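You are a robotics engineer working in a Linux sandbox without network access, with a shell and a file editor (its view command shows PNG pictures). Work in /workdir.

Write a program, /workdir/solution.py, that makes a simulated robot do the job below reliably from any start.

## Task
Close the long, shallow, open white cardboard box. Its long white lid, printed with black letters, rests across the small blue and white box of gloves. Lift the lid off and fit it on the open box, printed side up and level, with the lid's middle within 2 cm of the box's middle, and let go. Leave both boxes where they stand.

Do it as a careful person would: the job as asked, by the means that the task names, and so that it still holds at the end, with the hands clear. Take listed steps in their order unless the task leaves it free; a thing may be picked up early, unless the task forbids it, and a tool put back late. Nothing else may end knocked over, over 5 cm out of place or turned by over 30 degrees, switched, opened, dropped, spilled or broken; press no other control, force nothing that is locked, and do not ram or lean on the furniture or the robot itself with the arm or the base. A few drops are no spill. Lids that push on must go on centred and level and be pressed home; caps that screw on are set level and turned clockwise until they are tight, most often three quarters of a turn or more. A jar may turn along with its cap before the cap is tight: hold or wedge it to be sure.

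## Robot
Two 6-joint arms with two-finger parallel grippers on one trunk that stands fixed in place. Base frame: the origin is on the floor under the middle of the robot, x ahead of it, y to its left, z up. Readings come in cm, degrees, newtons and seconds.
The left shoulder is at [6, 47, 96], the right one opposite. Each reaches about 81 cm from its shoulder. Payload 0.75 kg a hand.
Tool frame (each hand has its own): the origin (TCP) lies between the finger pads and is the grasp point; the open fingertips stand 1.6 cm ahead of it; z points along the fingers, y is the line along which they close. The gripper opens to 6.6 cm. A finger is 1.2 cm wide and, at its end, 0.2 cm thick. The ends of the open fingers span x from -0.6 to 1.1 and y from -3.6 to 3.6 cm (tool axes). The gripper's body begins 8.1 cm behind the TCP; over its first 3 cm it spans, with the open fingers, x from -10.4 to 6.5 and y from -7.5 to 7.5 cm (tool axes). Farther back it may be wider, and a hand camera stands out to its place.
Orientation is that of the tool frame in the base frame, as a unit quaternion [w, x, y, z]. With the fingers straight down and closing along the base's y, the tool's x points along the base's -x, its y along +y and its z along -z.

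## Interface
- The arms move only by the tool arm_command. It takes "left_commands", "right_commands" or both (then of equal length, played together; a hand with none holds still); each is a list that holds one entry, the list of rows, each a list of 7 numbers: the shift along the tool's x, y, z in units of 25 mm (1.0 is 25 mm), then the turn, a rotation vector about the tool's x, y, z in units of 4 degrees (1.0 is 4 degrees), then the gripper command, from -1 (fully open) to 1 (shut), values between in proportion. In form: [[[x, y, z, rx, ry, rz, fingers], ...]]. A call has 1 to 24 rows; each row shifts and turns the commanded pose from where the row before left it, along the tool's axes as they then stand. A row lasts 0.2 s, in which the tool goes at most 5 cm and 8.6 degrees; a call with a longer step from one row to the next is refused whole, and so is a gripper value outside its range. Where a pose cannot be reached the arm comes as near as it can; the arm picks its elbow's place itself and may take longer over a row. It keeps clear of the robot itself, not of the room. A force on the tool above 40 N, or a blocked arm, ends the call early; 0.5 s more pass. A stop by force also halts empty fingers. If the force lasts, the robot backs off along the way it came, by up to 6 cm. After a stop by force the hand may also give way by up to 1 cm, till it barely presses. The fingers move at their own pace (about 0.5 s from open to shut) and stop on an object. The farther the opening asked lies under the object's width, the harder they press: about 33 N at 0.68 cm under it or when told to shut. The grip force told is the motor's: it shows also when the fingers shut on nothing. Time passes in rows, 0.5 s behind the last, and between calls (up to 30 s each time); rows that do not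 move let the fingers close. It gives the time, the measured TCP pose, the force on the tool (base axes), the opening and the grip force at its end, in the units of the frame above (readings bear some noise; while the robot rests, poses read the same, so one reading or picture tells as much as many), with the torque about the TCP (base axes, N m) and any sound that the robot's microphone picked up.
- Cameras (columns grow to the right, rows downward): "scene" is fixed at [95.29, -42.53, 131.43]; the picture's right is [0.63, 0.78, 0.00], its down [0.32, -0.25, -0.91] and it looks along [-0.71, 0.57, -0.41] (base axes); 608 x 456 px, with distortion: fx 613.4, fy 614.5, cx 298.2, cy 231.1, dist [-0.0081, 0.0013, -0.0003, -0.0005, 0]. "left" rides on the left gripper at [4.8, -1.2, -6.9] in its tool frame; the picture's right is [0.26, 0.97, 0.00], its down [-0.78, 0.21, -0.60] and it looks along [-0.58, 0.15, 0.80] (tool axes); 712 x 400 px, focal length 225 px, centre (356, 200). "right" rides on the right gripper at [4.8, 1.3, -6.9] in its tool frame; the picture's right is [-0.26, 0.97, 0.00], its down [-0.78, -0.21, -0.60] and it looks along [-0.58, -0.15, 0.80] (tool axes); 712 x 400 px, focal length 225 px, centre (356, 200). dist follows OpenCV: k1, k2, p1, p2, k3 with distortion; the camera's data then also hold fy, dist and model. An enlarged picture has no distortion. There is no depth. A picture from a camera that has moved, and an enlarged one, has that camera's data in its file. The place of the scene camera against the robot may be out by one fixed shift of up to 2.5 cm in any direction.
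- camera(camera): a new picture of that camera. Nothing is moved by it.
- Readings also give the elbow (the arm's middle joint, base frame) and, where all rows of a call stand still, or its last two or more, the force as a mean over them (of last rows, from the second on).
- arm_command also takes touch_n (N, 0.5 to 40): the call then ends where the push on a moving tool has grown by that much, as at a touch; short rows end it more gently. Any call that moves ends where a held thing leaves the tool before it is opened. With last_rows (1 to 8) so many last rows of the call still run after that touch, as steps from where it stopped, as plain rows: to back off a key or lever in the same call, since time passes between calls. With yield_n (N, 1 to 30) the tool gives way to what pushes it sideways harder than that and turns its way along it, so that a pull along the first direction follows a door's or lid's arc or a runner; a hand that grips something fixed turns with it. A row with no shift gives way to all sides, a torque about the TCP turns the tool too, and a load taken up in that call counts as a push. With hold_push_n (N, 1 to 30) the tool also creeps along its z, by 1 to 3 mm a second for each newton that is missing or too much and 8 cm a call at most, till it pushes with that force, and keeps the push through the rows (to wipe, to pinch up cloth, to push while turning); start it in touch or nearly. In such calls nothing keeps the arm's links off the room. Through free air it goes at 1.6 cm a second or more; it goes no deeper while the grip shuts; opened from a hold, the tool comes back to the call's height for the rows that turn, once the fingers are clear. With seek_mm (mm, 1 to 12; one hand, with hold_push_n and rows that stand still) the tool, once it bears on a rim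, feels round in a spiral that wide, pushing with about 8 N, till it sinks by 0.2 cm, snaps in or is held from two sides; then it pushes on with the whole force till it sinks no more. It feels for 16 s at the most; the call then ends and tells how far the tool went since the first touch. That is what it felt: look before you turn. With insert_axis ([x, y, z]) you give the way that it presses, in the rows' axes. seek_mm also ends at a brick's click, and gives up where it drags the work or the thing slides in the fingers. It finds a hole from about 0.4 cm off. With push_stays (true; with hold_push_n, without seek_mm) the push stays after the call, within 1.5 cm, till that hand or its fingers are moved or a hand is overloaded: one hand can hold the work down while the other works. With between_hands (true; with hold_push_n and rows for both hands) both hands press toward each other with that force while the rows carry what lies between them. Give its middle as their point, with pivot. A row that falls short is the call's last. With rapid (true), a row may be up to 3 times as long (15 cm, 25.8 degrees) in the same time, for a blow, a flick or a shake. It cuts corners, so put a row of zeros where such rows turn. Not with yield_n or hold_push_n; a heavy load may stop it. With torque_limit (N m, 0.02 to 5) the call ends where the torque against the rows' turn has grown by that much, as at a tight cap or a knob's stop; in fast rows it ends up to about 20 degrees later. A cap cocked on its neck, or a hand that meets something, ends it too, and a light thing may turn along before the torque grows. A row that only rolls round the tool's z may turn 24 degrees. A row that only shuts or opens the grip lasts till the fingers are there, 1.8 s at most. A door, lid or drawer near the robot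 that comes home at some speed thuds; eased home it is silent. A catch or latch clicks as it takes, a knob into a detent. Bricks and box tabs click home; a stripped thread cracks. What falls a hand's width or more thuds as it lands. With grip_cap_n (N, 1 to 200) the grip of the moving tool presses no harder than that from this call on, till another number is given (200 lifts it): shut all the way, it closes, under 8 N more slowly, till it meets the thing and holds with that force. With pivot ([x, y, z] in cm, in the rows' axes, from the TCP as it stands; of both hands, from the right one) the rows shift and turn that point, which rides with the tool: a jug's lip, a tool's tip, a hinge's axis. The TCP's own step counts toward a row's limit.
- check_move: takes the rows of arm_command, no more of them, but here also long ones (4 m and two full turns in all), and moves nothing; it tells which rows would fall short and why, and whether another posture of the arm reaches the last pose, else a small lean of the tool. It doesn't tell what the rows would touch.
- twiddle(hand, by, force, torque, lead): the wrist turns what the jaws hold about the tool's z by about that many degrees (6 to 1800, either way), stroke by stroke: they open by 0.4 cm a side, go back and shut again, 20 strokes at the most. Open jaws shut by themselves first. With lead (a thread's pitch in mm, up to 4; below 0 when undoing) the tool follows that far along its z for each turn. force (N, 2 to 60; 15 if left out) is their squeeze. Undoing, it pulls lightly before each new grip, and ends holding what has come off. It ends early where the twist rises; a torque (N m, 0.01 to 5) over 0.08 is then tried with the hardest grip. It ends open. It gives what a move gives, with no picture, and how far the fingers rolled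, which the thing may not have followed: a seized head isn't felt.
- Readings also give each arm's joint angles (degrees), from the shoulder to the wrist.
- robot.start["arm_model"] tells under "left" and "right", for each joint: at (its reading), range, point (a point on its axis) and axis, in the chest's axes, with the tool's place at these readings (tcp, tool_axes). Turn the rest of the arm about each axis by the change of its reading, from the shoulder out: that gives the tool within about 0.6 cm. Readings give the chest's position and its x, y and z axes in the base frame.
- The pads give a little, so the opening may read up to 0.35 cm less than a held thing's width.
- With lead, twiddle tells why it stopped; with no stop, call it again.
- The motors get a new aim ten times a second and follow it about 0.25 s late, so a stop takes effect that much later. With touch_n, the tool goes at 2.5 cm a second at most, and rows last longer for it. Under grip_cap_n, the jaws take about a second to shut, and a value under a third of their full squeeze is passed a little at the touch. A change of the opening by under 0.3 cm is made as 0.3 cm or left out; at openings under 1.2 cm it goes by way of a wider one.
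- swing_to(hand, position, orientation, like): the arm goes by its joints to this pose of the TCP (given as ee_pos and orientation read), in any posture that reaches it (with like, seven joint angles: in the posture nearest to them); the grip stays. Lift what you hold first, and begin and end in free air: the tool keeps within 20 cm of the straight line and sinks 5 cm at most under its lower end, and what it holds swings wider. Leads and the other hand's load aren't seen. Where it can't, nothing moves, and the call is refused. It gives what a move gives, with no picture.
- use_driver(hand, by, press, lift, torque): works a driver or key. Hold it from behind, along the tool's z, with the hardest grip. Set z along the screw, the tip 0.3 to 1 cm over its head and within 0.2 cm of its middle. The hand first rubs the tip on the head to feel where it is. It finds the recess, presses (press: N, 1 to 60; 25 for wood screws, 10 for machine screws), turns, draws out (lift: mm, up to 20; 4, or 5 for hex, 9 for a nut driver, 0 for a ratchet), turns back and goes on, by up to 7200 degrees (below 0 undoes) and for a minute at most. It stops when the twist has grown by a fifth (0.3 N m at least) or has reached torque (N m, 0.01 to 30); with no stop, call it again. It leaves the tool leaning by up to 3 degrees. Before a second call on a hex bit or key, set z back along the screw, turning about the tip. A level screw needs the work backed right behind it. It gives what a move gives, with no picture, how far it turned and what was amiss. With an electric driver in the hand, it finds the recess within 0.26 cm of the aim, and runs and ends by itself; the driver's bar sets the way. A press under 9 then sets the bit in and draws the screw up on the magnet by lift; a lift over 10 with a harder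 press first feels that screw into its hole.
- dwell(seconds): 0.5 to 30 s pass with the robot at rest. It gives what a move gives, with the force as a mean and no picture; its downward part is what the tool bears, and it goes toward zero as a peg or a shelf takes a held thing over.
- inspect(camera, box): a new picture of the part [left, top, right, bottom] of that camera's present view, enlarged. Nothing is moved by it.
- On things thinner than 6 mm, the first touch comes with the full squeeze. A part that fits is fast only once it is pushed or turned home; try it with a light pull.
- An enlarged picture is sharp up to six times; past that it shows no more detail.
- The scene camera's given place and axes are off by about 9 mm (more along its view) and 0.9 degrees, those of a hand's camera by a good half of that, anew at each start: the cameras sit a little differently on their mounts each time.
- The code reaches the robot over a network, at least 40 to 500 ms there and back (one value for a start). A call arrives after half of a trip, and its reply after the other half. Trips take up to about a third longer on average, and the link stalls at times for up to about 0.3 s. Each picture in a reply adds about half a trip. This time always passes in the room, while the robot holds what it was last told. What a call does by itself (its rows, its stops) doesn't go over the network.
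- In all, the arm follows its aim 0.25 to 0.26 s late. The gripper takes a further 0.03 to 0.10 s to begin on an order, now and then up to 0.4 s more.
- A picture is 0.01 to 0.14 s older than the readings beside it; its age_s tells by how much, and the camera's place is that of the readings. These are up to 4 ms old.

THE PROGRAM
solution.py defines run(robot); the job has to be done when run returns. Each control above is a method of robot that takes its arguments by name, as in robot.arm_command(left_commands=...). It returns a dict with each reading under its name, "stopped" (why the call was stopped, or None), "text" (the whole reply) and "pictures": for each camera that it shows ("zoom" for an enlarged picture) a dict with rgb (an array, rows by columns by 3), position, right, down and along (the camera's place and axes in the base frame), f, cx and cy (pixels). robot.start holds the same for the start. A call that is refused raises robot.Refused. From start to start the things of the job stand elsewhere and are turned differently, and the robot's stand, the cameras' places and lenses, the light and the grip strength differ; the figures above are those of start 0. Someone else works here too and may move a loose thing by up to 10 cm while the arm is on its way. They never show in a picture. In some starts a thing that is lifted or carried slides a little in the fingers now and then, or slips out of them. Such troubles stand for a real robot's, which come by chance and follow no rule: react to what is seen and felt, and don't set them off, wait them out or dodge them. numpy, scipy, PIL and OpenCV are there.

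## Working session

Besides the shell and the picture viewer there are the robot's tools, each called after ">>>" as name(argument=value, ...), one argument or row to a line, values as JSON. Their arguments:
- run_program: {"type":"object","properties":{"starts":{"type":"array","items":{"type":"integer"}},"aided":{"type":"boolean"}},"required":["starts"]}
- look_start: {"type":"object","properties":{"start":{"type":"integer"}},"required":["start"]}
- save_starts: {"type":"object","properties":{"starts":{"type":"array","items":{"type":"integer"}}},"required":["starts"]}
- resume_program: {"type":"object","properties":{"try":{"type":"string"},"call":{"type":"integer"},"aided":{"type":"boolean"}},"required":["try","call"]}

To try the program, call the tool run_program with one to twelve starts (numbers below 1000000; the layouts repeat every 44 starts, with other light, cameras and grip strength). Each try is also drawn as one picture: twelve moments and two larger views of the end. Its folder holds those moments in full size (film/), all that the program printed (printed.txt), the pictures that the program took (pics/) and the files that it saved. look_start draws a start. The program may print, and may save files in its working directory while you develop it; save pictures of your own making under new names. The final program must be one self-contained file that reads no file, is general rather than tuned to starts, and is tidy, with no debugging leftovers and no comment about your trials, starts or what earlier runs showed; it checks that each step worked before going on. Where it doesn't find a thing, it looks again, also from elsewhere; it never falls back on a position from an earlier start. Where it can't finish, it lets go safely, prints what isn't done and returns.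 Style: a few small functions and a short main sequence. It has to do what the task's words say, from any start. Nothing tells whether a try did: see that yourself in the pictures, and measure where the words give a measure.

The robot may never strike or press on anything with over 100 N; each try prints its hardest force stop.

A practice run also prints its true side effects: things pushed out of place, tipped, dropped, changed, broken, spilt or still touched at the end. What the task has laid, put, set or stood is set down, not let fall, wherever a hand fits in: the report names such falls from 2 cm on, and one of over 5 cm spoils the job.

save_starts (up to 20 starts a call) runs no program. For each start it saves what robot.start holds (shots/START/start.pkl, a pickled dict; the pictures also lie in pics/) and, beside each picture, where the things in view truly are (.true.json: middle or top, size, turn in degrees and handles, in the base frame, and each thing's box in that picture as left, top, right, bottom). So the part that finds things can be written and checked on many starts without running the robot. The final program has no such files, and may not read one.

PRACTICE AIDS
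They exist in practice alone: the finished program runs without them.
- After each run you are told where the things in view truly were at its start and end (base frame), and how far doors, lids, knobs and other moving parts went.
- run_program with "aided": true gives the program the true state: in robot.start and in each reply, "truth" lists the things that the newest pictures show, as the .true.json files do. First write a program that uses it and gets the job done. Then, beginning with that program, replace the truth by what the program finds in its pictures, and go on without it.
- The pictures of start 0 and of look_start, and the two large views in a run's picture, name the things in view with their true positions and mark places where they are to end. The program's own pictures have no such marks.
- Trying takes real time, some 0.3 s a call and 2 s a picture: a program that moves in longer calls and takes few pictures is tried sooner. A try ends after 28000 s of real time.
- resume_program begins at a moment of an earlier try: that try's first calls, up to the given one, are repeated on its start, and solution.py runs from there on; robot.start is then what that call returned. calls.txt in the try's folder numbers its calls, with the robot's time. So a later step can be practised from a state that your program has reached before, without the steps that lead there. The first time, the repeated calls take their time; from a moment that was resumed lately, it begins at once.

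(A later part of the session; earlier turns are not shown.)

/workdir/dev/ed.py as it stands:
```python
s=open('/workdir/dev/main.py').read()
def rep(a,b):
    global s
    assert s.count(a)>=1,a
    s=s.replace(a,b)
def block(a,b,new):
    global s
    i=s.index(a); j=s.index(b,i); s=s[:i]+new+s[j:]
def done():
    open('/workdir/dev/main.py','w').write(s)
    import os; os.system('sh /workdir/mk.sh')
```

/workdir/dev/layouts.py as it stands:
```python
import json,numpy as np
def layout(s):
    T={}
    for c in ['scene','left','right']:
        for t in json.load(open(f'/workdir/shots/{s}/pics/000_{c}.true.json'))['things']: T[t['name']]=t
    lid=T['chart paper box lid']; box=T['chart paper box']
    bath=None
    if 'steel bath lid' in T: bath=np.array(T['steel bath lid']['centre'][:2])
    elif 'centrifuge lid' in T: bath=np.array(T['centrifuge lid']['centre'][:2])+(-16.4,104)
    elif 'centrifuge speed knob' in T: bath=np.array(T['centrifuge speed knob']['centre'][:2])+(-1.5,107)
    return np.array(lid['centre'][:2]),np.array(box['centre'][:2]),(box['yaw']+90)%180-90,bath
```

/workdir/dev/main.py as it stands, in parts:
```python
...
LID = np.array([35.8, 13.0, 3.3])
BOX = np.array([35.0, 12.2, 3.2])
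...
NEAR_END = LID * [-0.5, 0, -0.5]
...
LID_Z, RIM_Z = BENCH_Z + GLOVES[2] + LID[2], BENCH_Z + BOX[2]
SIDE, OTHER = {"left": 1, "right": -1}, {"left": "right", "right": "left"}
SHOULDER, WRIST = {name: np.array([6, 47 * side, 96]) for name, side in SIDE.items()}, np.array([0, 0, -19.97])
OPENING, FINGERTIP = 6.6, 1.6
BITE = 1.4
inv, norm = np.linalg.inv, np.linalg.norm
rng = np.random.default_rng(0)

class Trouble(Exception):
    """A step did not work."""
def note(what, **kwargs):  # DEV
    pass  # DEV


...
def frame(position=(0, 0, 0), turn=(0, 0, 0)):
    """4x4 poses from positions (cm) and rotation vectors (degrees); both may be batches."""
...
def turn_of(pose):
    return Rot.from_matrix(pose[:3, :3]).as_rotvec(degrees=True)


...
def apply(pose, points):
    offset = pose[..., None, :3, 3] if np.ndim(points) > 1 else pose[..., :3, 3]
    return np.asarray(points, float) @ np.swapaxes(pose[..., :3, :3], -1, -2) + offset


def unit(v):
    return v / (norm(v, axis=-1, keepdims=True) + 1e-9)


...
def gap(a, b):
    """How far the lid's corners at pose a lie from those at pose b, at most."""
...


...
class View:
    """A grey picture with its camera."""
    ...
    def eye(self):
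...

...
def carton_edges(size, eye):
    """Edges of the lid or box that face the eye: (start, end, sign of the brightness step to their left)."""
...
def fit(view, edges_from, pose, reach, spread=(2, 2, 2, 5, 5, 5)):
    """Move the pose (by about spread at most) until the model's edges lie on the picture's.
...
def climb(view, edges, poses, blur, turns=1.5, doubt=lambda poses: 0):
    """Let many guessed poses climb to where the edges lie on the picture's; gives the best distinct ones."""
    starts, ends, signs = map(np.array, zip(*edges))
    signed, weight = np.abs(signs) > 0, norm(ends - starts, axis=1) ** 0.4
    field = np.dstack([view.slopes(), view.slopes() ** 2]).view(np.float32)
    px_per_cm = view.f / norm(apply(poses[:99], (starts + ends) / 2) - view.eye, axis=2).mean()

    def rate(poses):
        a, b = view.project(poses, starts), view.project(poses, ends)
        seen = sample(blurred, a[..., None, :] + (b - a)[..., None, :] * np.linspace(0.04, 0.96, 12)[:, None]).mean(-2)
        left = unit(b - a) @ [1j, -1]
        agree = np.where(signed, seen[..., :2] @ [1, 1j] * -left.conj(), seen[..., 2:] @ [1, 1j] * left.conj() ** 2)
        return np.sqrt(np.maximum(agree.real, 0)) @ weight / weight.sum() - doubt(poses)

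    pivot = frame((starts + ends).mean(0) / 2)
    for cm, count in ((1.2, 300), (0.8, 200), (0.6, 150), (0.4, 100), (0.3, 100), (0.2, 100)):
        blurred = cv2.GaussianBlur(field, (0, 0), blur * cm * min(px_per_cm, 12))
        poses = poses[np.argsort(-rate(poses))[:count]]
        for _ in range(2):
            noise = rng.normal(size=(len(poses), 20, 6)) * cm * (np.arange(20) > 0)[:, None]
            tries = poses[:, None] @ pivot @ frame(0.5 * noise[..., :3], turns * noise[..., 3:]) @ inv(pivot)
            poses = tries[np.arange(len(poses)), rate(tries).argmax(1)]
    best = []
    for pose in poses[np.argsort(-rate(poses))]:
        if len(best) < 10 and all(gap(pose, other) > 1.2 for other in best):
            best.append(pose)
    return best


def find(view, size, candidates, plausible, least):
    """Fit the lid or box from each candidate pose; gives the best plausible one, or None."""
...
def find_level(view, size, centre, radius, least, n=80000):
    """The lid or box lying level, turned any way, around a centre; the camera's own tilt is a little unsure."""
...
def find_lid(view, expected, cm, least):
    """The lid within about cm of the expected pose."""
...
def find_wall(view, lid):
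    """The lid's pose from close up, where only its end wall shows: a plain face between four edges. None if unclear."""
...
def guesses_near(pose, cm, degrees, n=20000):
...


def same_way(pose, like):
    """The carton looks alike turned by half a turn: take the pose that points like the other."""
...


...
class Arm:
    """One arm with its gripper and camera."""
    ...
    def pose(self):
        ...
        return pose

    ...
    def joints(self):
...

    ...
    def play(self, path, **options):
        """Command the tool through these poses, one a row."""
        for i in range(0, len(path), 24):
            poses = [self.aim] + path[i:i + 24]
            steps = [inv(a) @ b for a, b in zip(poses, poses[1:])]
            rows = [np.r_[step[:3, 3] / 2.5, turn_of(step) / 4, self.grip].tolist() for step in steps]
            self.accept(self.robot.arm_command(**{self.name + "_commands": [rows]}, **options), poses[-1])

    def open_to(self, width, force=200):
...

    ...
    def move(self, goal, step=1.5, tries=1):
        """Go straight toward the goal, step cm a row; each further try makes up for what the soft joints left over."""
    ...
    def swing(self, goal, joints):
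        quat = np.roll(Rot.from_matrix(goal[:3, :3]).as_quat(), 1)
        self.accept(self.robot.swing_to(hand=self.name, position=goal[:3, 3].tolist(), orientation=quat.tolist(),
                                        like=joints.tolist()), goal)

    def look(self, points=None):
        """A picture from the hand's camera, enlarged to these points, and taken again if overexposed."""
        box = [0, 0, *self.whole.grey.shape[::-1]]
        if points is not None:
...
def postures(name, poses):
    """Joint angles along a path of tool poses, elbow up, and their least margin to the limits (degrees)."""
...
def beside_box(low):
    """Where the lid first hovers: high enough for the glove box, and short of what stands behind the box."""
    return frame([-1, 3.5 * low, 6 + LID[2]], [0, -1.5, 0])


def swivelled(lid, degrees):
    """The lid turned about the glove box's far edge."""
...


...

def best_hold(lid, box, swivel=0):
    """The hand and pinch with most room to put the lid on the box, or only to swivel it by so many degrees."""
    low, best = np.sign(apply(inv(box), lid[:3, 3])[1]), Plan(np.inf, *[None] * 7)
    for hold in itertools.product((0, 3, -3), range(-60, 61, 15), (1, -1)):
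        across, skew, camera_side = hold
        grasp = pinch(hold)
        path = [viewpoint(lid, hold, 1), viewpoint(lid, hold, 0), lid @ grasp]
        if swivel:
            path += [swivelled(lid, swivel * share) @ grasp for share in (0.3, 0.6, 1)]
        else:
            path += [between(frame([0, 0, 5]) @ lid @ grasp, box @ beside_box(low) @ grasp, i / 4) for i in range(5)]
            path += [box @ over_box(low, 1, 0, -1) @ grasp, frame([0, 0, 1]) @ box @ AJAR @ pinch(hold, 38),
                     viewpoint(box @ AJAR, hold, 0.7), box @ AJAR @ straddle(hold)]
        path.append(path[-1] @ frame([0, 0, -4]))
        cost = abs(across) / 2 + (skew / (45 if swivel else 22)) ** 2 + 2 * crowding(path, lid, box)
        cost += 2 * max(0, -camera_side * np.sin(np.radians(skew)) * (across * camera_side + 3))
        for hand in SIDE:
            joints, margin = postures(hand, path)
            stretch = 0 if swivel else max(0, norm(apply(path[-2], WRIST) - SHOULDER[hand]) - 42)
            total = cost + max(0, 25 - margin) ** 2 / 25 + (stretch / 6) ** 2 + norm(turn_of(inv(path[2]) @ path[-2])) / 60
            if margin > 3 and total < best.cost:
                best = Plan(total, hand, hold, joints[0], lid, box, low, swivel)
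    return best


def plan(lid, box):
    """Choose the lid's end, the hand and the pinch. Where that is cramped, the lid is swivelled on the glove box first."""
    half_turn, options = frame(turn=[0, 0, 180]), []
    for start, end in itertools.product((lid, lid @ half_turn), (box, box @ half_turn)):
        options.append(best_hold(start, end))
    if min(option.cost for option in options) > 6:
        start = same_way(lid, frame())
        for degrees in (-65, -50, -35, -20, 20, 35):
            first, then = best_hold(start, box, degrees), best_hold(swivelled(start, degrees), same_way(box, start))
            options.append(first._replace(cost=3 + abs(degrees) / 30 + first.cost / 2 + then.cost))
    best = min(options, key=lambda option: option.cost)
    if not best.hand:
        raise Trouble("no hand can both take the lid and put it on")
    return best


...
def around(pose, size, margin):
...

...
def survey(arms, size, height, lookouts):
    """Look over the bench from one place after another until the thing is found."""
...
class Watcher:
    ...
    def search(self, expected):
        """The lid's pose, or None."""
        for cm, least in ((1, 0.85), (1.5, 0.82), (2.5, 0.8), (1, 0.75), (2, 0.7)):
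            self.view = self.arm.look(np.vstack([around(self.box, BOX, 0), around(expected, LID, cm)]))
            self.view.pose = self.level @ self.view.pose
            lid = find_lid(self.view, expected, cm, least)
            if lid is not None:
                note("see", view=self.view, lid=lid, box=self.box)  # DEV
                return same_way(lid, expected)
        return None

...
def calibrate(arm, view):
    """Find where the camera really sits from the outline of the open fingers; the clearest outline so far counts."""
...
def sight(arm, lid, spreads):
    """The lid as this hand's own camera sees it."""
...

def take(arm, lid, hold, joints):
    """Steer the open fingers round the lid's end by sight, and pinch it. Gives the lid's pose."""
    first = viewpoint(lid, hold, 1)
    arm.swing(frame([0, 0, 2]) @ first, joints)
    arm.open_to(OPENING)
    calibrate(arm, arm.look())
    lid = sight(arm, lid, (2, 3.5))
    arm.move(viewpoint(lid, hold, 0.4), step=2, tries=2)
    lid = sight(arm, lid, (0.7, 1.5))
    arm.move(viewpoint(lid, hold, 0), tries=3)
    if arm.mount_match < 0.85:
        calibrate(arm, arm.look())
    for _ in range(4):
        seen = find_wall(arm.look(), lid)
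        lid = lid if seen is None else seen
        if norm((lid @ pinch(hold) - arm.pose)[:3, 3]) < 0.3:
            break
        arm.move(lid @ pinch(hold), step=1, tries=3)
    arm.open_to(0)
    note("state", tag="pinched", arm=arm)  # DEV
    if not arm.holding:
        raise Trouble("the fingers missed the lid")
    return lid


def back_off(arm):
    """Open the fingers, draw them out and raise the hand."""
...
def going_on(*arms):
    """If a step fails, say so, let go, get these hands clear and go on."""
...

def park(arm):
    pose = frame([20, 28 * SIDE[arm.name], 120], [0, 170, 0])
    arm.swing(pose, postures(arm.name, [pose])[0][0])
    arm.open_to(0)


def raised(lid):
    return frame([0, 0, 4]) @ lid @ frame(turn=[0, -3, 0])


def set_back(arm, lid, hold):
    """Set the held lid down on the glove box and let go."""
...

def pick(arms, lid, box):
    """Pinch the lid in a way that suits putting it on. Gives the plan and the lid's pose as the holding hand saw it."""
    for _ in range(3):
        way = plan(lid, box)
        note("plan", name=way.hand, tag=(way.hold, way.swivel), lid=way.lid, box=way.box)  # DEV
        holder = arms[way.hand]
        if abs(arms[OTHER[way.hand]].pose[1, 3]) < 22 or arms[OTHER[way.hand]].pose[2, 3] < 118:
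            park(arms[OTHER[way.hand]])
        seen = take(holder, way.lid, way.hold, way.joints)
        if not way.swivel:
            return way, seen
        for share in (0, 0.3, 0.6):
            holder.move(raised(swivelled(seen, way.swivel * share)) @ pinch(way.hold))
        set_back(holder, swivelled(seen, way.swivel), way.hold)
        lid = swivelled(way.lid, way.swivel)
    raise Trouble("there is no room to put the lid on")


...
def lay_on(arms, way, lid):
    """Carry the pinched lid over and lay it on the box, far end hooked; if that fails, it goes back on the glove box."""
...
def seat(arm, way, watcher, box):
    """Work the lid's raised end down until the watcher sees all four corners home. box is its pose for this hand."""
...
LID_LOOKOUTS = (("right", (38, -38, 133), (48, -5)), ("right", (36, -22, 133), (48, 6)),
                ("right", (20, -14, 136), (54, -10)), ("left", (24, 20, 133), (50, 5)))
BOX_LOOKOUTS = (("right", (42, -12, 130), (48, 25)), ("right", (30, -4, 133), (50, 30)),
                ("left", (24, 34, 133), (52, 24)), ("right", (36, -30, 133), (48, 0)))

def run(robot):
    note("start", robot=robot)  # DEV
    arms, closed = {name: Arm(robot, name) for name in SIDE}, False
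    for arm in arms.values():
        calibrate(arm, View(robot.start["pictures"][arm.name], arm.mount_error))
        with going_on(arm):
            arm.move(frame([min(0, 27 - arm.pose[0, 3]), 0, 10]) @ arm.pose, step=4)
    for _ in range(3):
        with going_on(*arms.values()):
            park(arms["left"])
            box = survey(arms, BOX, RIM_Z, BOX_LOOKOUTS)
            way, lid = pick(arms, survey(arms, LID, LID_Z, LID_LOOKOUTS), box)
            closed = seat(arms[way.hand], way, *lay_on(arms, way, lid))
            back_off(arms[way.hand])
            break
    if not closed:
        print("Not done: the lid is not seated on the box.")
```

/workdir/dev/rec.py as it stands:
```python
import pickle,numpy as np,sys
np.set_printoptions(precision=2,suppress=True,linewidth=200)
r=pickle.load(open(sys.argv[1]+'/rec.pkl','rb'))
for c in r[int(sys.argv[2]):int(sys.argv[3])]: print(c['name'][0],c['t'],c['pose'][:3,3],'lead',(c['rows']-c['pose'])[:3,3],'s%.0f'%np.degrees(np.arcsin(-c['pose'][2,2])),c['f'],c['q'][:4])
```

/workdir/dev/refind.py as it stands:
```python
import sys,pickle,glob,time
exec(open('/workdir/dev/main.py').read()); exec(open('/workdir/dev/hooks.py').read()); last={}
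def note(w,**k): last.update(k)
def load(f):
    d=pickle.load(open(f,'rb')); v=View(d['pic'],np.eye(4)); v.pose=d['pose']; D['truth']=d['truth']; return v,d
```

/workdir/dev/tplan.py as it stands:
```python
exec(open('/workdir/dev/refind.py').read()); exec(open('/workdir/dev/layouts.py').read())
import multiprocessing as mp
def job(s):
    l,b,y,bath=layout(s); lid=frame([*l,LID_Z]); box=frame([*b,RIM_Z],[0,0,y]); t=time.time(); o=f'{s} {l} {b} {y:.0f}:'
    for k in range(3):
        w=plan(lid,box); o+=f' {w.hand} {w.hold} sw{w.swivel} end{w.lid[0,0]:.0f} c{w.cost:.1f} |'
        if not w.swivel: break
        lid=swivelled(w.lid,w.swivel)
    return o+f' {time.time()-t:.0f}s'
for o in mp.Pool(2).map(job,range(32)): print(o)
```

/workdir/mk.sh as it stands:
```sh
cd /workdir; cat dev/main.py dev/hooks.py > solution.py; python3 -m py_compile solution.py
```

View /tmp/a.png

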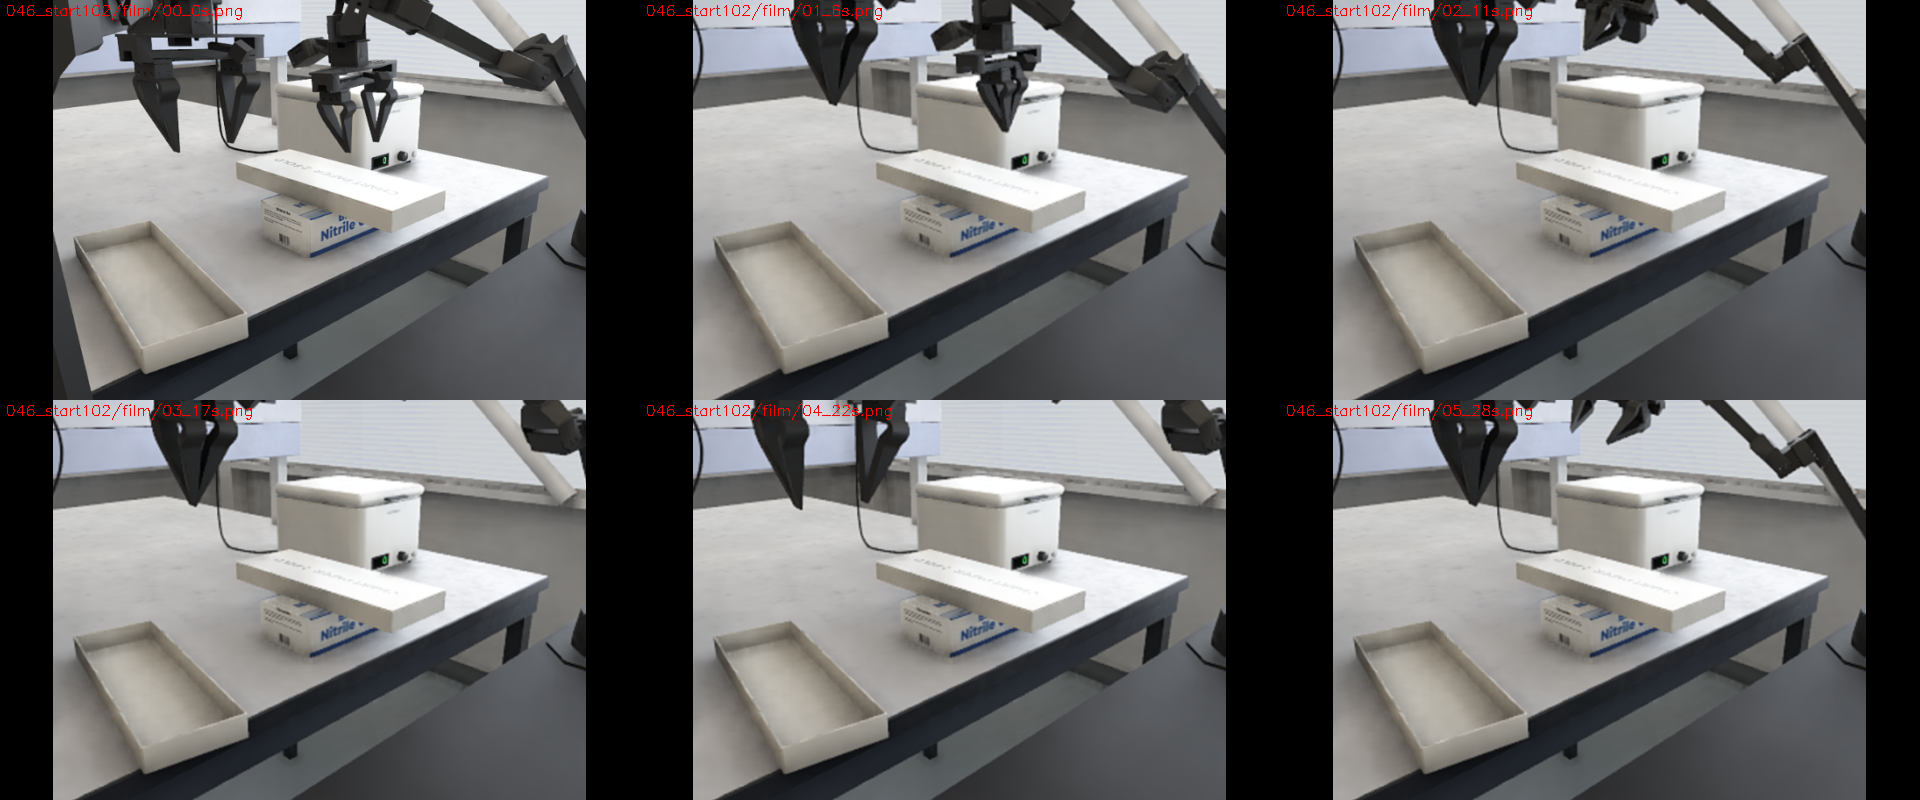

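```bash
cd /workdir; nproc; cat > dev/tsearch.py <<'E'
import sys,glob,pickle,time
sys.path.insert(0,'/workdir/dev')
import numpy as np, cv2
cv2.setNumThreads(1)
from main import *
import main
from multiprocessing import Pool
files=[]
for f in sorted(glob.glob('/workdir/runs/04[456]_*/d*_lid.pkl')):
    d=pickle.load(open(f,'rb'))
    if len(d['items'])==2 and apply(inv(d['items'][1][1]),d['items'][0][1][:3,3])[2]>6: files.append(f)
files=files[::2][:48]
def job(a):
    f,k,conf=a
    d=pickle.load(open(f,'rb')); v=View(d['pic'],np.eye(4)); v.pose=d['pose']; true=d['items'][0][1]
    r=np.random.default_rng(k); 
    exp=frame(unit(r.normal(size=3)*[1,1,1.5])*4.5)@true@frame(NEAR_END)@frame(turn=r.normal(size=3)*[3,3,3])@frame(-NEAR_END)
    cm,deg,n,blur=conf
    t=time.time()
    g=guesses_near(exp@frame(NEAR_END),cm,deg,n)@frame(-NEAR_END)
    c=climb(v,carton_edges(LID,apply(inv(exp),v.eye)),g,blur)
    p=find(v,LID,[exp]+c,lambda p:True,0.75)
    return (p is not None and gap(p,true)<1.5), p is not None and gap(p,true)>=1.5, time.time()-t
if __name__=='__main__':
    print(len(files))
    with Pool(4) as P:
        for conf in eval(sys.argv[1]):
            R=np.array(P.map(job,[(f,i,conf) for i,f in enumerate(files)]),float); print(conf,R.mean(0).round(2),flush=True)
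E
OMP_NUM_THREADS=1 python3 dev/tsearch.py "[(1,2.5,20000,.5),(1.5,3.75,20000,.5),(2.5,6.25,20000,.5),(2.5,3.5,20000,.5),(2.5,3.5,20000,1),(2.5,3.5,80000,.5),(2.5,3.5,80000,.8),(3,4,80000,1)]"
```

```text
2
48
(1, 2.5, 20000, 0.5) [0.96 0.02 1.3 ]
(1.5, 3.75, 20000, 0.5) [0.98 0.02 1.31]
(2.5, 6.25, 20000, 0.5) [0.98 0.02 1.36]
(2.5, 3.5, 20000, 0.5) [0.96 0.04 1.27]
(2.5, 3.5, 20000, 1) [0.9  0.06 1.3 ]
(2.5, 3.5, 80000, 0.5) [0.98 0.02 2.06]
(2.5, 3.5, 80000, 0.8) [0.85 0.08 2.1 ]
(3, 4, 80000, 1) [0.83 0.1  2.05]
```

```bash
cd /workdir; cat > /tmp/t.py <<'E'
import sys,pickle
sys.path.insert(0,'/workdir/dev')
from main import *
np.set_printoptions(precision=2,suppress=True)
def pstr(T):
    y, p, r = Rot.from_matrix(T[:3, :3]).as_euler('ZYX', degrees=True)
    return f'{T[:3,3]} ypr {y:.1f} {p:.1f} {r:.1f}'
for n in (21,23):
  d=pickle.load(open(f'runs/046_start97/d{n}_lid.pkl','rb')); v=View(d['pic'],np.eye(4)); v.pose=d['pose']; print(d['truth']['chart paper box lid'])
  t=d['truth']['chart paper box lid']
  exp=frame(np.array(t['centre'])+[0,0,1.65],[0,0,t['yaw']])
  for cm in (1,2):
    g=guesses_near(exp@frame(NEAR_END),cm,2.5*cm)@frame(-NEAR_END)
    for p in climb(v,carton_edges(LID,apply(inv(exp),v.eye)),g,.5)[:4]:
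        p,m,iv=fit(v,lambda e:carton_edges(LID,e),p,12); print(cm,pstr(p),round(m,2),iv)
E
python3 /tmp/t.py; python3 dev/rec.py runs/046_start97 36 46
```

```text
{'name': 'chart paper box lid', 'centre': [52.9, 23.1, 97.9], 'size': [35.8, 13.0, 3.3], 'yaw': -26.0, 'tilt': 8, 'foot_top_z': [93.7, 102.0]}
1 [53.67 23.13 99.09] ypr -26.9 6.9 -2.8 0.81 0.98
1 [53.35 23.06 99.35] ypr -27.2 6.6 -3.3 0.95 0.96
1 [53.67 23.13 99.09] ypr -26.9 6.9 -2.8 0.81 0.98
1 [51.67 21.52 97.4 ] ypr -31.8 0.2 2.5 0.56 0.94
2 [53.35 23.06 99.35] ypr -27.2 6.6 -3.3 0.95 0.96
2 [52.8  19.96 99.33] ypr -24.8 11.3 11.3 0.54 0.9
2 [53.24 18.56 98.62] ypr -23.9 13.8 21.2 0.52 1.0
2 [52.87 20.95 98.55] ypr -28.2 5.8 21.2 0.57 0.96
{'name': 'chart paper box lid', 'centre': [52.9, 23.2, 97.9], 'size': [35.8, 13.0, 3.3], 'yaw': -26.0, 'tilt': 8, 'foot_top_z': [93.7, 102.0]}
1 [53.35 23.17 99.36] ypr -27.1 6.6 -3.3 0.93 0.98
1 [53.35 23.17 99.36] ypr -27.1 6.6 -3.3 0.93 0.98
1 [53.35 23.17 99.36] ypr -27.1 6.6 -3.3 0.93 0.98
1 [53.35 23.17 99.36] ypr -27.1 6.6 -3.3 0.93 0.98
2 [53.35 23.17 99.36] ypr -27.1 6.6 -3.3 0.93 0.98
2 [53.35 23.17 99.36] ypr -27.1 6.6 -3.3 0.93 0.98
2 [53.35 23.17 99.36] ypr -27.1 6.6 -3.3 0.93 0.98
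2 [53.35 23.17 99.36] ypr -27.1 6.6 -3.3 0.93 0.98
l 78.0 [35.47 -3.89 99.56] lead [-0.2   0.09  3.09] s1 [4.0, -22.5, -6.5] [79.8, 48.8, 0.0, 63.6]
l 80.5 [35.46 -3.97 99.67] lead [-0.19  0.17  2.98] s1 [1.0, 0.5, -0.7] [79.8, 48.7, 0.0, 63.5]
r 83.3 [ 41.37   1.77 117.85] lead [-0.08  0.09  0.97] s40 [-12.0, -16.0, -10.6] [53.4, 21.2, 0.0, 51.4]
r 86.1 [ 41.59   2.16 117.53] lead [-0.5  -0.84  2.86] s39 [14.7, 21.4, 11.6] [53.5, 20.9, 0.0, 53.2]
r 87.3 [ 41.5    2.13 117.88] lead [-0.54 -0.96  2.89] s38 [13.7, 20.0, 9.8] [53.3, 20.5, 0.0, 53.5]
l 90.8 [ 35.38  -3.99 102.5 ] lead [-0.07  0.24  3.57] s0 [0.3, -0.6, -8.6] [79.8, 46.7, 0.0, 62.1]
l 92.0 [ 35.52  -3.97 102.82] lead [0.1  0.32 3.43] s-0 [2.5, -15.5, -6.9] [79.7, 46.5, 0.0, 62.1]
l 96.2 [ 35.96  25.98 100.95] lead [-0.01  0.21  1.16] s3 [3.2, -12.6, -7.7] [67.6, 5.3, 0.0, 135.9]
l 101.2 [ 35.97  26.13 104.05] lead [ 0.03 -0.07  1.38] s3 [-0.1, -0.7, -9.8] [67.4, 0.1, 0.0, 134.2]
l 105.4 [ 35.41  -4.03 102.64] lead [ 0.04 -0.37  0.85] s0 [-2.9, 21.3, 2.0] [79.8, 46.4, 0.0, 62.5]
```

```bash
cd /workdir; cat > /tmp/t.py <<'E'
import sys,pickle,time
sys.path.insert(0,'/workdir/dev')
from main import *
np.set_printoptions(precision=2,suppress=True)
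d=pickle.load(open(f'runs/046_start97/d23_lid.pkl','rb')); v=View(d['pic'],np.eye(4)); v.pose=d['pose']
true=frame([53.35,23.17,99.36]); true[:3,:3]=Rot.from_euler('ZYX',[-27.1,6.6,-3.3],degrees=True).as_matrix()
exp=frame([52.3,19.2,102.3],[0,0,-31.9])@frame(turn=[0,-1.5,0])
for cm,deg,n in ((2.5,6.25,20000),(3.5,5,20000),(3.5,8.75,20000),(2.5,6.25,80000),(3.5,5,80000),(3,6,150000)):
  ok=0;t=time.time()
  for k in range(8):
    g=guesses_near(exp@frame(NEAR_END),cm,deg,n)@frame(-NEAR_END)
    c=climb(v,carton_edges(LID,apply(inv(exp),v.eye)),g,.5)
    p=find(v,LID,c,lambda p:True,.8); ok+=p is not None and gap(p,true)<1.5
  print(cm,deg,n,ok,(time.time()-t)/8)
E
python3 /tmp/t.py
```

```text
2.5 6.25 20000 8 0.5407306551933289
3.5 5 20000 7 0.5439747273921967
3.5 8.75 20000 7 0.5339786410331726
2.5 6.25 80000 3 0.8494049310684204
3.5 5 80000 5 0.8735984265804291
3 6 150000 4 1.2863264679908752
```

```bash
cd /workdir; cp dev/main.py dev/main_046.py; python3 - <<'E'
exec(open('/workdir/dev/ed.py').read())
rep('''        poses = poses[np.argsort(-rate(poses))[:count]]
''','''        poses = poses[np.argsort(-rate(poses))[:10 * count]]
        cells = np.floor(apply(poses, starts[[0, 2]]) / (CELL * cm)).reshape(len(poses), -1)
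        poses = poses[np.sort(np.unique(cells, axis=0, return_index=True)[1])[:count]]
''')
rep('BITE = 1.4\n','BITE = 1.4\nCELL = 0.01\n')
done()
E
sed -i 's/\*4.5)@true/*5)@true/; s/\[3,3,3\]/[3,5,5]/; s/cm,deg,n,blur=conf/cm,deg,n,blur,main.CELL=conf/; s/Pool(4)/Pool(2)/' dev/tsearch.py
OMP_NUM_THREADS=1 python3 dev/tsearch.py "[(2.5,6.25,20000,.5,.01),(2.5,6.25,20000,.5,2),(2.5,6.25,20000,.5,4),(1,2.5,20000,.5,.01),(1,2.5,20000,.5,2),(1,2.5,20000,.5,4)]"
sed -i 's/^from main import \*/from main import *\nimport main/; s/for cm,deg,n in .*/for cm,deg,n,main.CELL in [(cm,2.5*cm,n,c) for cm,n in ((1.5,20000),(2.5,20000),(2.5,80000)) for c in (.01,2,4)]:/; s/print(cm,deg,n,ok/print(cm,deg,n,main.CELL,ok/' /tmp/t.py; python3 /tmp/t.py
```

```text
48
(2.5, 6.25, 20000, 0.5, 0.01) [0.98 0.02 0.56]
(2.5, 6.25, 20000, 0.5, 2) [0.96 0.02 0.55]
(2.5, 6.25, 20000, 0.5, 4) [0.96 0.04 0.54]
(1, 2.5, 20000, 0.5, 0.01) [0.9  0.02 0.55]
(1, 2.5, 20000, 0.5, 2) [0.92 0.   0.53]
(1, 2.5, 20000, 0.5, 4) [0.9  0.04 0.41]
1.5 3.75 20000 0.01 4 0.4802396893501282
1.5 3.75 20000 2 8 0.4630153477191925
1.5 3.75 20000 4 6 0.3772614598274231
2.5 6.25 20000 0.01 4 0.45579472184181213
2.5 6.25 20000 2 8 0.504424512386322
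2.5 6.25 20000 4 8 0.49343782663345337
2.5 6.25 80000 0.01 1 0.8305686712265015
2.5 6.25 80000 2 8 0.7821817994117737
2.5 6.25 80000 4 8 0.6612418591976166
```

```bash
cd /workdir; cat > dev/treg.py <<'E'
import sys,glob,pickle,time,re
sys.path.insert(0,'/workdir/dev')
import numpy as np, cv2
cv2.setNumThreads(1)
from main import *
import main
from multiprocessing import Pool
near=[];box=[]
for l in sorted(glob.glob('/workdir/runs/04[456]_*/log.txt')):
    for line in open(l):
        m=re.match(r'(\d+) near m([\d.]+)',line)
        if m and float(m[2])>.6: near.append(l[:-7]+'d%02d_near.pkl'%int(m[1]))
        m=re.match(r'(\d+) find box m([\d.]+)',line)
        if m and float(m[2])>.6 and int(m[1])<2: box.append(l[:-7]+'d%02d_box.pkl'%int(m[1]))
def job(a):
    f,k,main.CELL=a
    d=pickle.load(open(f,'rb')); v=View(d['pic'],np.eye(4)); v.pose=d['pose']; true=d['items'][0][1]
    r=np.random.default_rng(k)
    if 'near' in f:
        exp=true@frame(NEAR_END)@frame(r.normal(size=3)*.5,r.normal(size=3)*1)@frame(-NEAR_END)
        p=find_wall(v,exp); e=9 if p is None else norm(apply(p,NEAR_END)-apply(true,NEAR_END))
        return e<.4, p is not None and e>.8
    p=find_level(v,BOX,np.array([48,25,RIM_Z]),28,.45); e=9 if p is None else gap(same_way(p,true),true)
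    return e<2, p is not None and e>=2
if __name__=='__main__':
    with Pool(2) as P:
        for files in (near,box):
          for c in (.01,2):
            R=np.array(P.map(job,[(f,i,c) for i,f in enumerate(files)]),float); print(len(files),c,R.mean(0).round(2),flush=True)
E
OMP_NUM_THREADS=1 python3 dev/treg.py
```

```text
164 0.01 [0.92 0.04]
164 2 [0.88 0.07]
35 0.01 [1. 0.]
35 2 [1. 0.]
```

```bash
cd /workdir; python3 - <<'E'
exec(open('/workdir/dev/ed.py').read())
rep('''        cells = np.floor(apply(poses, starts[[0, 2]]) / (CELL * cm)).reshape(len(poses), -1)
''','''        cells = np.floor(apply(poses, diagonal) / (cm * norm(diagonal[1] - diagonal[0]) / 19)).reshape(-1, 6)
''')
rep('''    pivot = frame((starts + ends).mean(0) / 2)
''','''    pivot, diagonal = frame((starts + ends).mean(0) / 2), np.array([starts.min(0), starts.max(0)])
''')
rep('CELL = 0.01\n','')
# search schedule
rep('((1, 0.85), (1.5, 0.82), (2.5, 0.8), (1, 0.75), (2, 0.7))','((1, 0.85), (1.5, 0.82), (2.5, 0.8), (3.5, 0.8), (1, 0.75), (2, 0.7))')
rep('return frame([-1, 3.5 * low, 6 + LID[2]], [0, -1.5, 0])','return frame([-1, 3.5 * low, 7 + LID[2]], [0, -2.5, 0])')
# reach clamp
rep('''        """Command the tool through these poses, one a row."""
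        for i in range(0, len(path), 24):
''','''        """Command the tool through these poses, one a row; never so far out that the elbow straightens."""
        reaches = apply(np.array(path), WRIST) - SHOULDER[self.name]
        path = [frame(-unit(reach) * max(0, norm(reach) - REACH)) @ pose for reach, pose in zip(reaches, path)]
        for i in range(0, len(path), 24):
''')
rep('OPENING, FINGERTIP = 6.6, 1.6\n','REACH, OPENING, FINGERTIP = 60.0, 6.6, 1.6\n')
rep('''                                        like=joints.tolist()), goal)
''','''                                        like=joints.tolist()), goal)
        if norm((self.pose - goal)[:3, 3]) > 8:
            self.aim = self.pose
            raise Trouble("the %s hand did not get where it was sent" % self.name)
''')
block('def park(arm):','def raised(lid):','''def park(arm):
    """Bring the hand home; where the joints find no way, it first goes part of the way in a straight line."""
    home = frame([20, 28 * SIDE[arm.name], 120], [0, 170, 0])
    for _ in range(3):
        with contextlib.suppress(arm.robot.Refused):
            arm.swing(home, postures(arm.name, [home])[0][0])
            return arm.open_to(0)
        arm.move(frame(8 * unit((home - arm.pose)[:3, 3])) @ arm.pose, step=3)


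''')
rep('''    lid = sight(arm, lid, (0.7, 1.5))
''','''    lid = closer_look(arm, lid)
''')
rep('''def take(arm, lid, hold, joints):''','''def closer_look(arm, lid):
    """The lid from nearby, where it may be cut off so that only its end wall tells."""
    for cm in (0.7, 1.5):
        view = arm.look(around(lid, LID, 2 * cm))
        for seen in (find_lid(view, lid, cm, 0.75), find_wall(view, lid) if cm > 1 else None):
            if seen is not None:
                return seen
    raise Trouble("the lid is not where it was")


def take(arm, lid, hold, joints):''')
done()
E
sed -i 's/f,k,main.CELL=a/f,k,_=a/; s/for c in (.01,2)/for c in (2,)/' dev/treg.py; OMP_NUM_THREADS=1 python3 dev/treg.py
```

```text
164 2 [0.88 0.05]
35 2 [1. 0.]
```

```bash
cd /workdir; cat > /tmp/t.py <<'E'
import sys,pickle,time
sys.path.insert(0,'/workdir/dev')
from main import *
import main
np.set_printoptions(precision=2,suppress=True)
main.note=lambda w,**k: print(w,k.get('match'))
exp=pickle.load(open(f'runs/046_start98/d06_lid.pkl','rb'))['items'][0][1]
for n in (7,8):
  d=pickle.load(open(f'runs/046_start98/d0{n}_lid.pkl','rb')); v=View(d['pic'],np.eye(4)); v.pose=d['pose']
  g=guesses_near(exp@frame(NEAR_END),1.5,3.7)@frame(-NEAR_END)
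  for p in climb(v,carton_edges(LID,apply(inv(exp),v.eye)),g,.5)[:3]:
        p,m,iv=fit(v,lambda e:carton_edges(LID,e),p,12); print(apply(inv(exp)@p,NEAR_END)-NEAR_END,turn_of(inv(exp)@p),round(m,2),iv)
  p=find_wall(v,exp); print(None if p is None else (apply(inv(exp)@p,NEAR_END)-NEAR_END,turn_of(inv(exp)@p)))
E
python3 /tmp/t.py; python3 dev/rec.py runs/046_start98 6 12
```

```text
[4.73 3.46 1.8 ] [-1.77  3.26 -5.13] 0.84 0.6
[4.85 3.7  1.77] [-1.93  3.28 -6.3 ] 0.82 0.6
[5.93 5.21 1.61] [-1.07  2.87 -2.22] 0.7 0.7894736842105263
near 0.8134277354393814
(array([-0.21,  0.63, -0.06]), array([-0.94, -2.6 , -1.12]))
[5.52 4.15 1.61] [-1.51  2.8  -5.12] 0.76 0.7368421052631579
[5.7  4.45 1.68] [-1.87  3.15 -6.64] 0.78 0.6
[5.16 4.23 1.69] [-2.27  3.25 -8.67] 0.77 0.575
near 0.8039226259198292
(array([-0.15,  0.65, -0.09]), array([-0.8 , -1.87, -0.66]))
r 21.8 [ 18.24 -16.69 112.54] lead [ 0.07 -0.3   0.89] s37 [-1.2, 13.4, 5.7] [97.3, -11.4, 0.0, 105.5]
r 23.6 [ 18.24 -16.67 112.56] lead [ 0.07 -0.32  0.87] s37 [-2.2, 11.2, 3.2] [97.3, -11.5, 0.0, 105.6]
r 28.0 [ 24.17 -17.54 103.74] lead [0.09 0.09 0.04] s16 [-3.5, 1.5, 5.2] [91.5, -8.9, 0.0, 134.4]
r 29.5 [ 24.   -17.2  102.83] lead [-0.12  0.04  0.09] s16 [2.3, 0.9, 5.5] [91.9, -7.2, 0.0, 134.8]
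l 34.6 [ 20.1   27.73 119.49] lead [-0.1   0.27  0.51] s81 [-0.4, -2.5, 1.5] [60.9, -20.0, 0.0, 84.3]
r 36.1 [ 23.94 -17.25 102.69] lead [-0.06  0.09  0.23] s16 [0.7, -0.9, 4.1] [92.0, -7.1, 0.0, 135.0]
```

```bash
cd /workdir; python3 - <<'E'
exec(open('/workdir/dev/ed.py').read())
block('def closer_look(arm, lid):','def take(','''def closer_look(arm, lid):
    """The lid from nearby, where it may be cut off so that only its end wall tells."""
    view = arm.look(around(lid, LID, 2))
    seen = find_lid(view, lid, 0.7, 0.75)
    seen = find_wall(view, lid) if seen is None else seen
    return sight(arm, lid, (1.5,)) if seen is None else seen


''')
rep('def best_hold(lid, box, swivel=0):','def best_hold(lid, box, missed, swivel=0):')
rep('''            if margin > 3 and total < best.cost:''','''            total += 5 * missed.count((hand, hold))
            if margin > 3 and total < best.cost:''')
rep('def plan(lid, box):','def plan(lid, box, missed):')
rep('best_hold(start, end))','best_hold(start, end, missed))')
rep('''            first, then = best_hold(start, box, degrees), best_hold(swivelled(start, degrees), same_way(box, start))
''','''            first = best_hold(start, box, missed, degrees)
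            then = best_hold(swivelled(start, degrees), same_way(box, start), missed)
''')
rep('def pick(arms, lid, box):','def pick(arms, lid, box, missed):')
rep('way = plan(lid, box)','way = plan(lid, box, missed)')
rep('''        seen = take(holder, way.lid, way.hold, way.joints)
''','''        missed.append((way.hand, way.hold))
        seen = take(holder, way.lid, way.hold, way.joints)
        missed.pop()
''')
block('def run(robot):','    if not closed:','''def run(robot):
    note("start", robot=robot)  # DEV
    arms, missed, closed = {name: Arm(robot, name) for name in SIDE}, [], False
    for arm in arms.values():
        calibrate(arm, View(robot.start["pictures"][arm.name], arm.mount_error))
        with going_on(arm):
            arm.move(frame([min(0, 27 - arm.pose[0, 3]), 0, 10]) @ arm.pose, step=4)
    for _ in range(4):
        with going_on(*arms.values()):
            for arm in sorted(arms.values(), key=lambda arm: -arm.pose[2, 3]):
                park(arm)
            box = survey(arms, BOX, RIM_Z, BOX_LOOKOUTS)
            way, lid = pick(arms, survey(arms, LID, LID_Z, LID_LOOKOUTS), box, missed)
            closed = seat(arms[way.hand], way, *lay_on(arms, way, lid))
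            back_off(arms[way.hand])
            break
''')
done()
E
grep -n "plan(" dev/tplan.py
```

```text
6:        w=plan(lid,box); o+=f' {w.hand} {w.hold} sw{w.swivel} end{w.lid[0,0]:.0f} c{w.cost:.1f} |'
```

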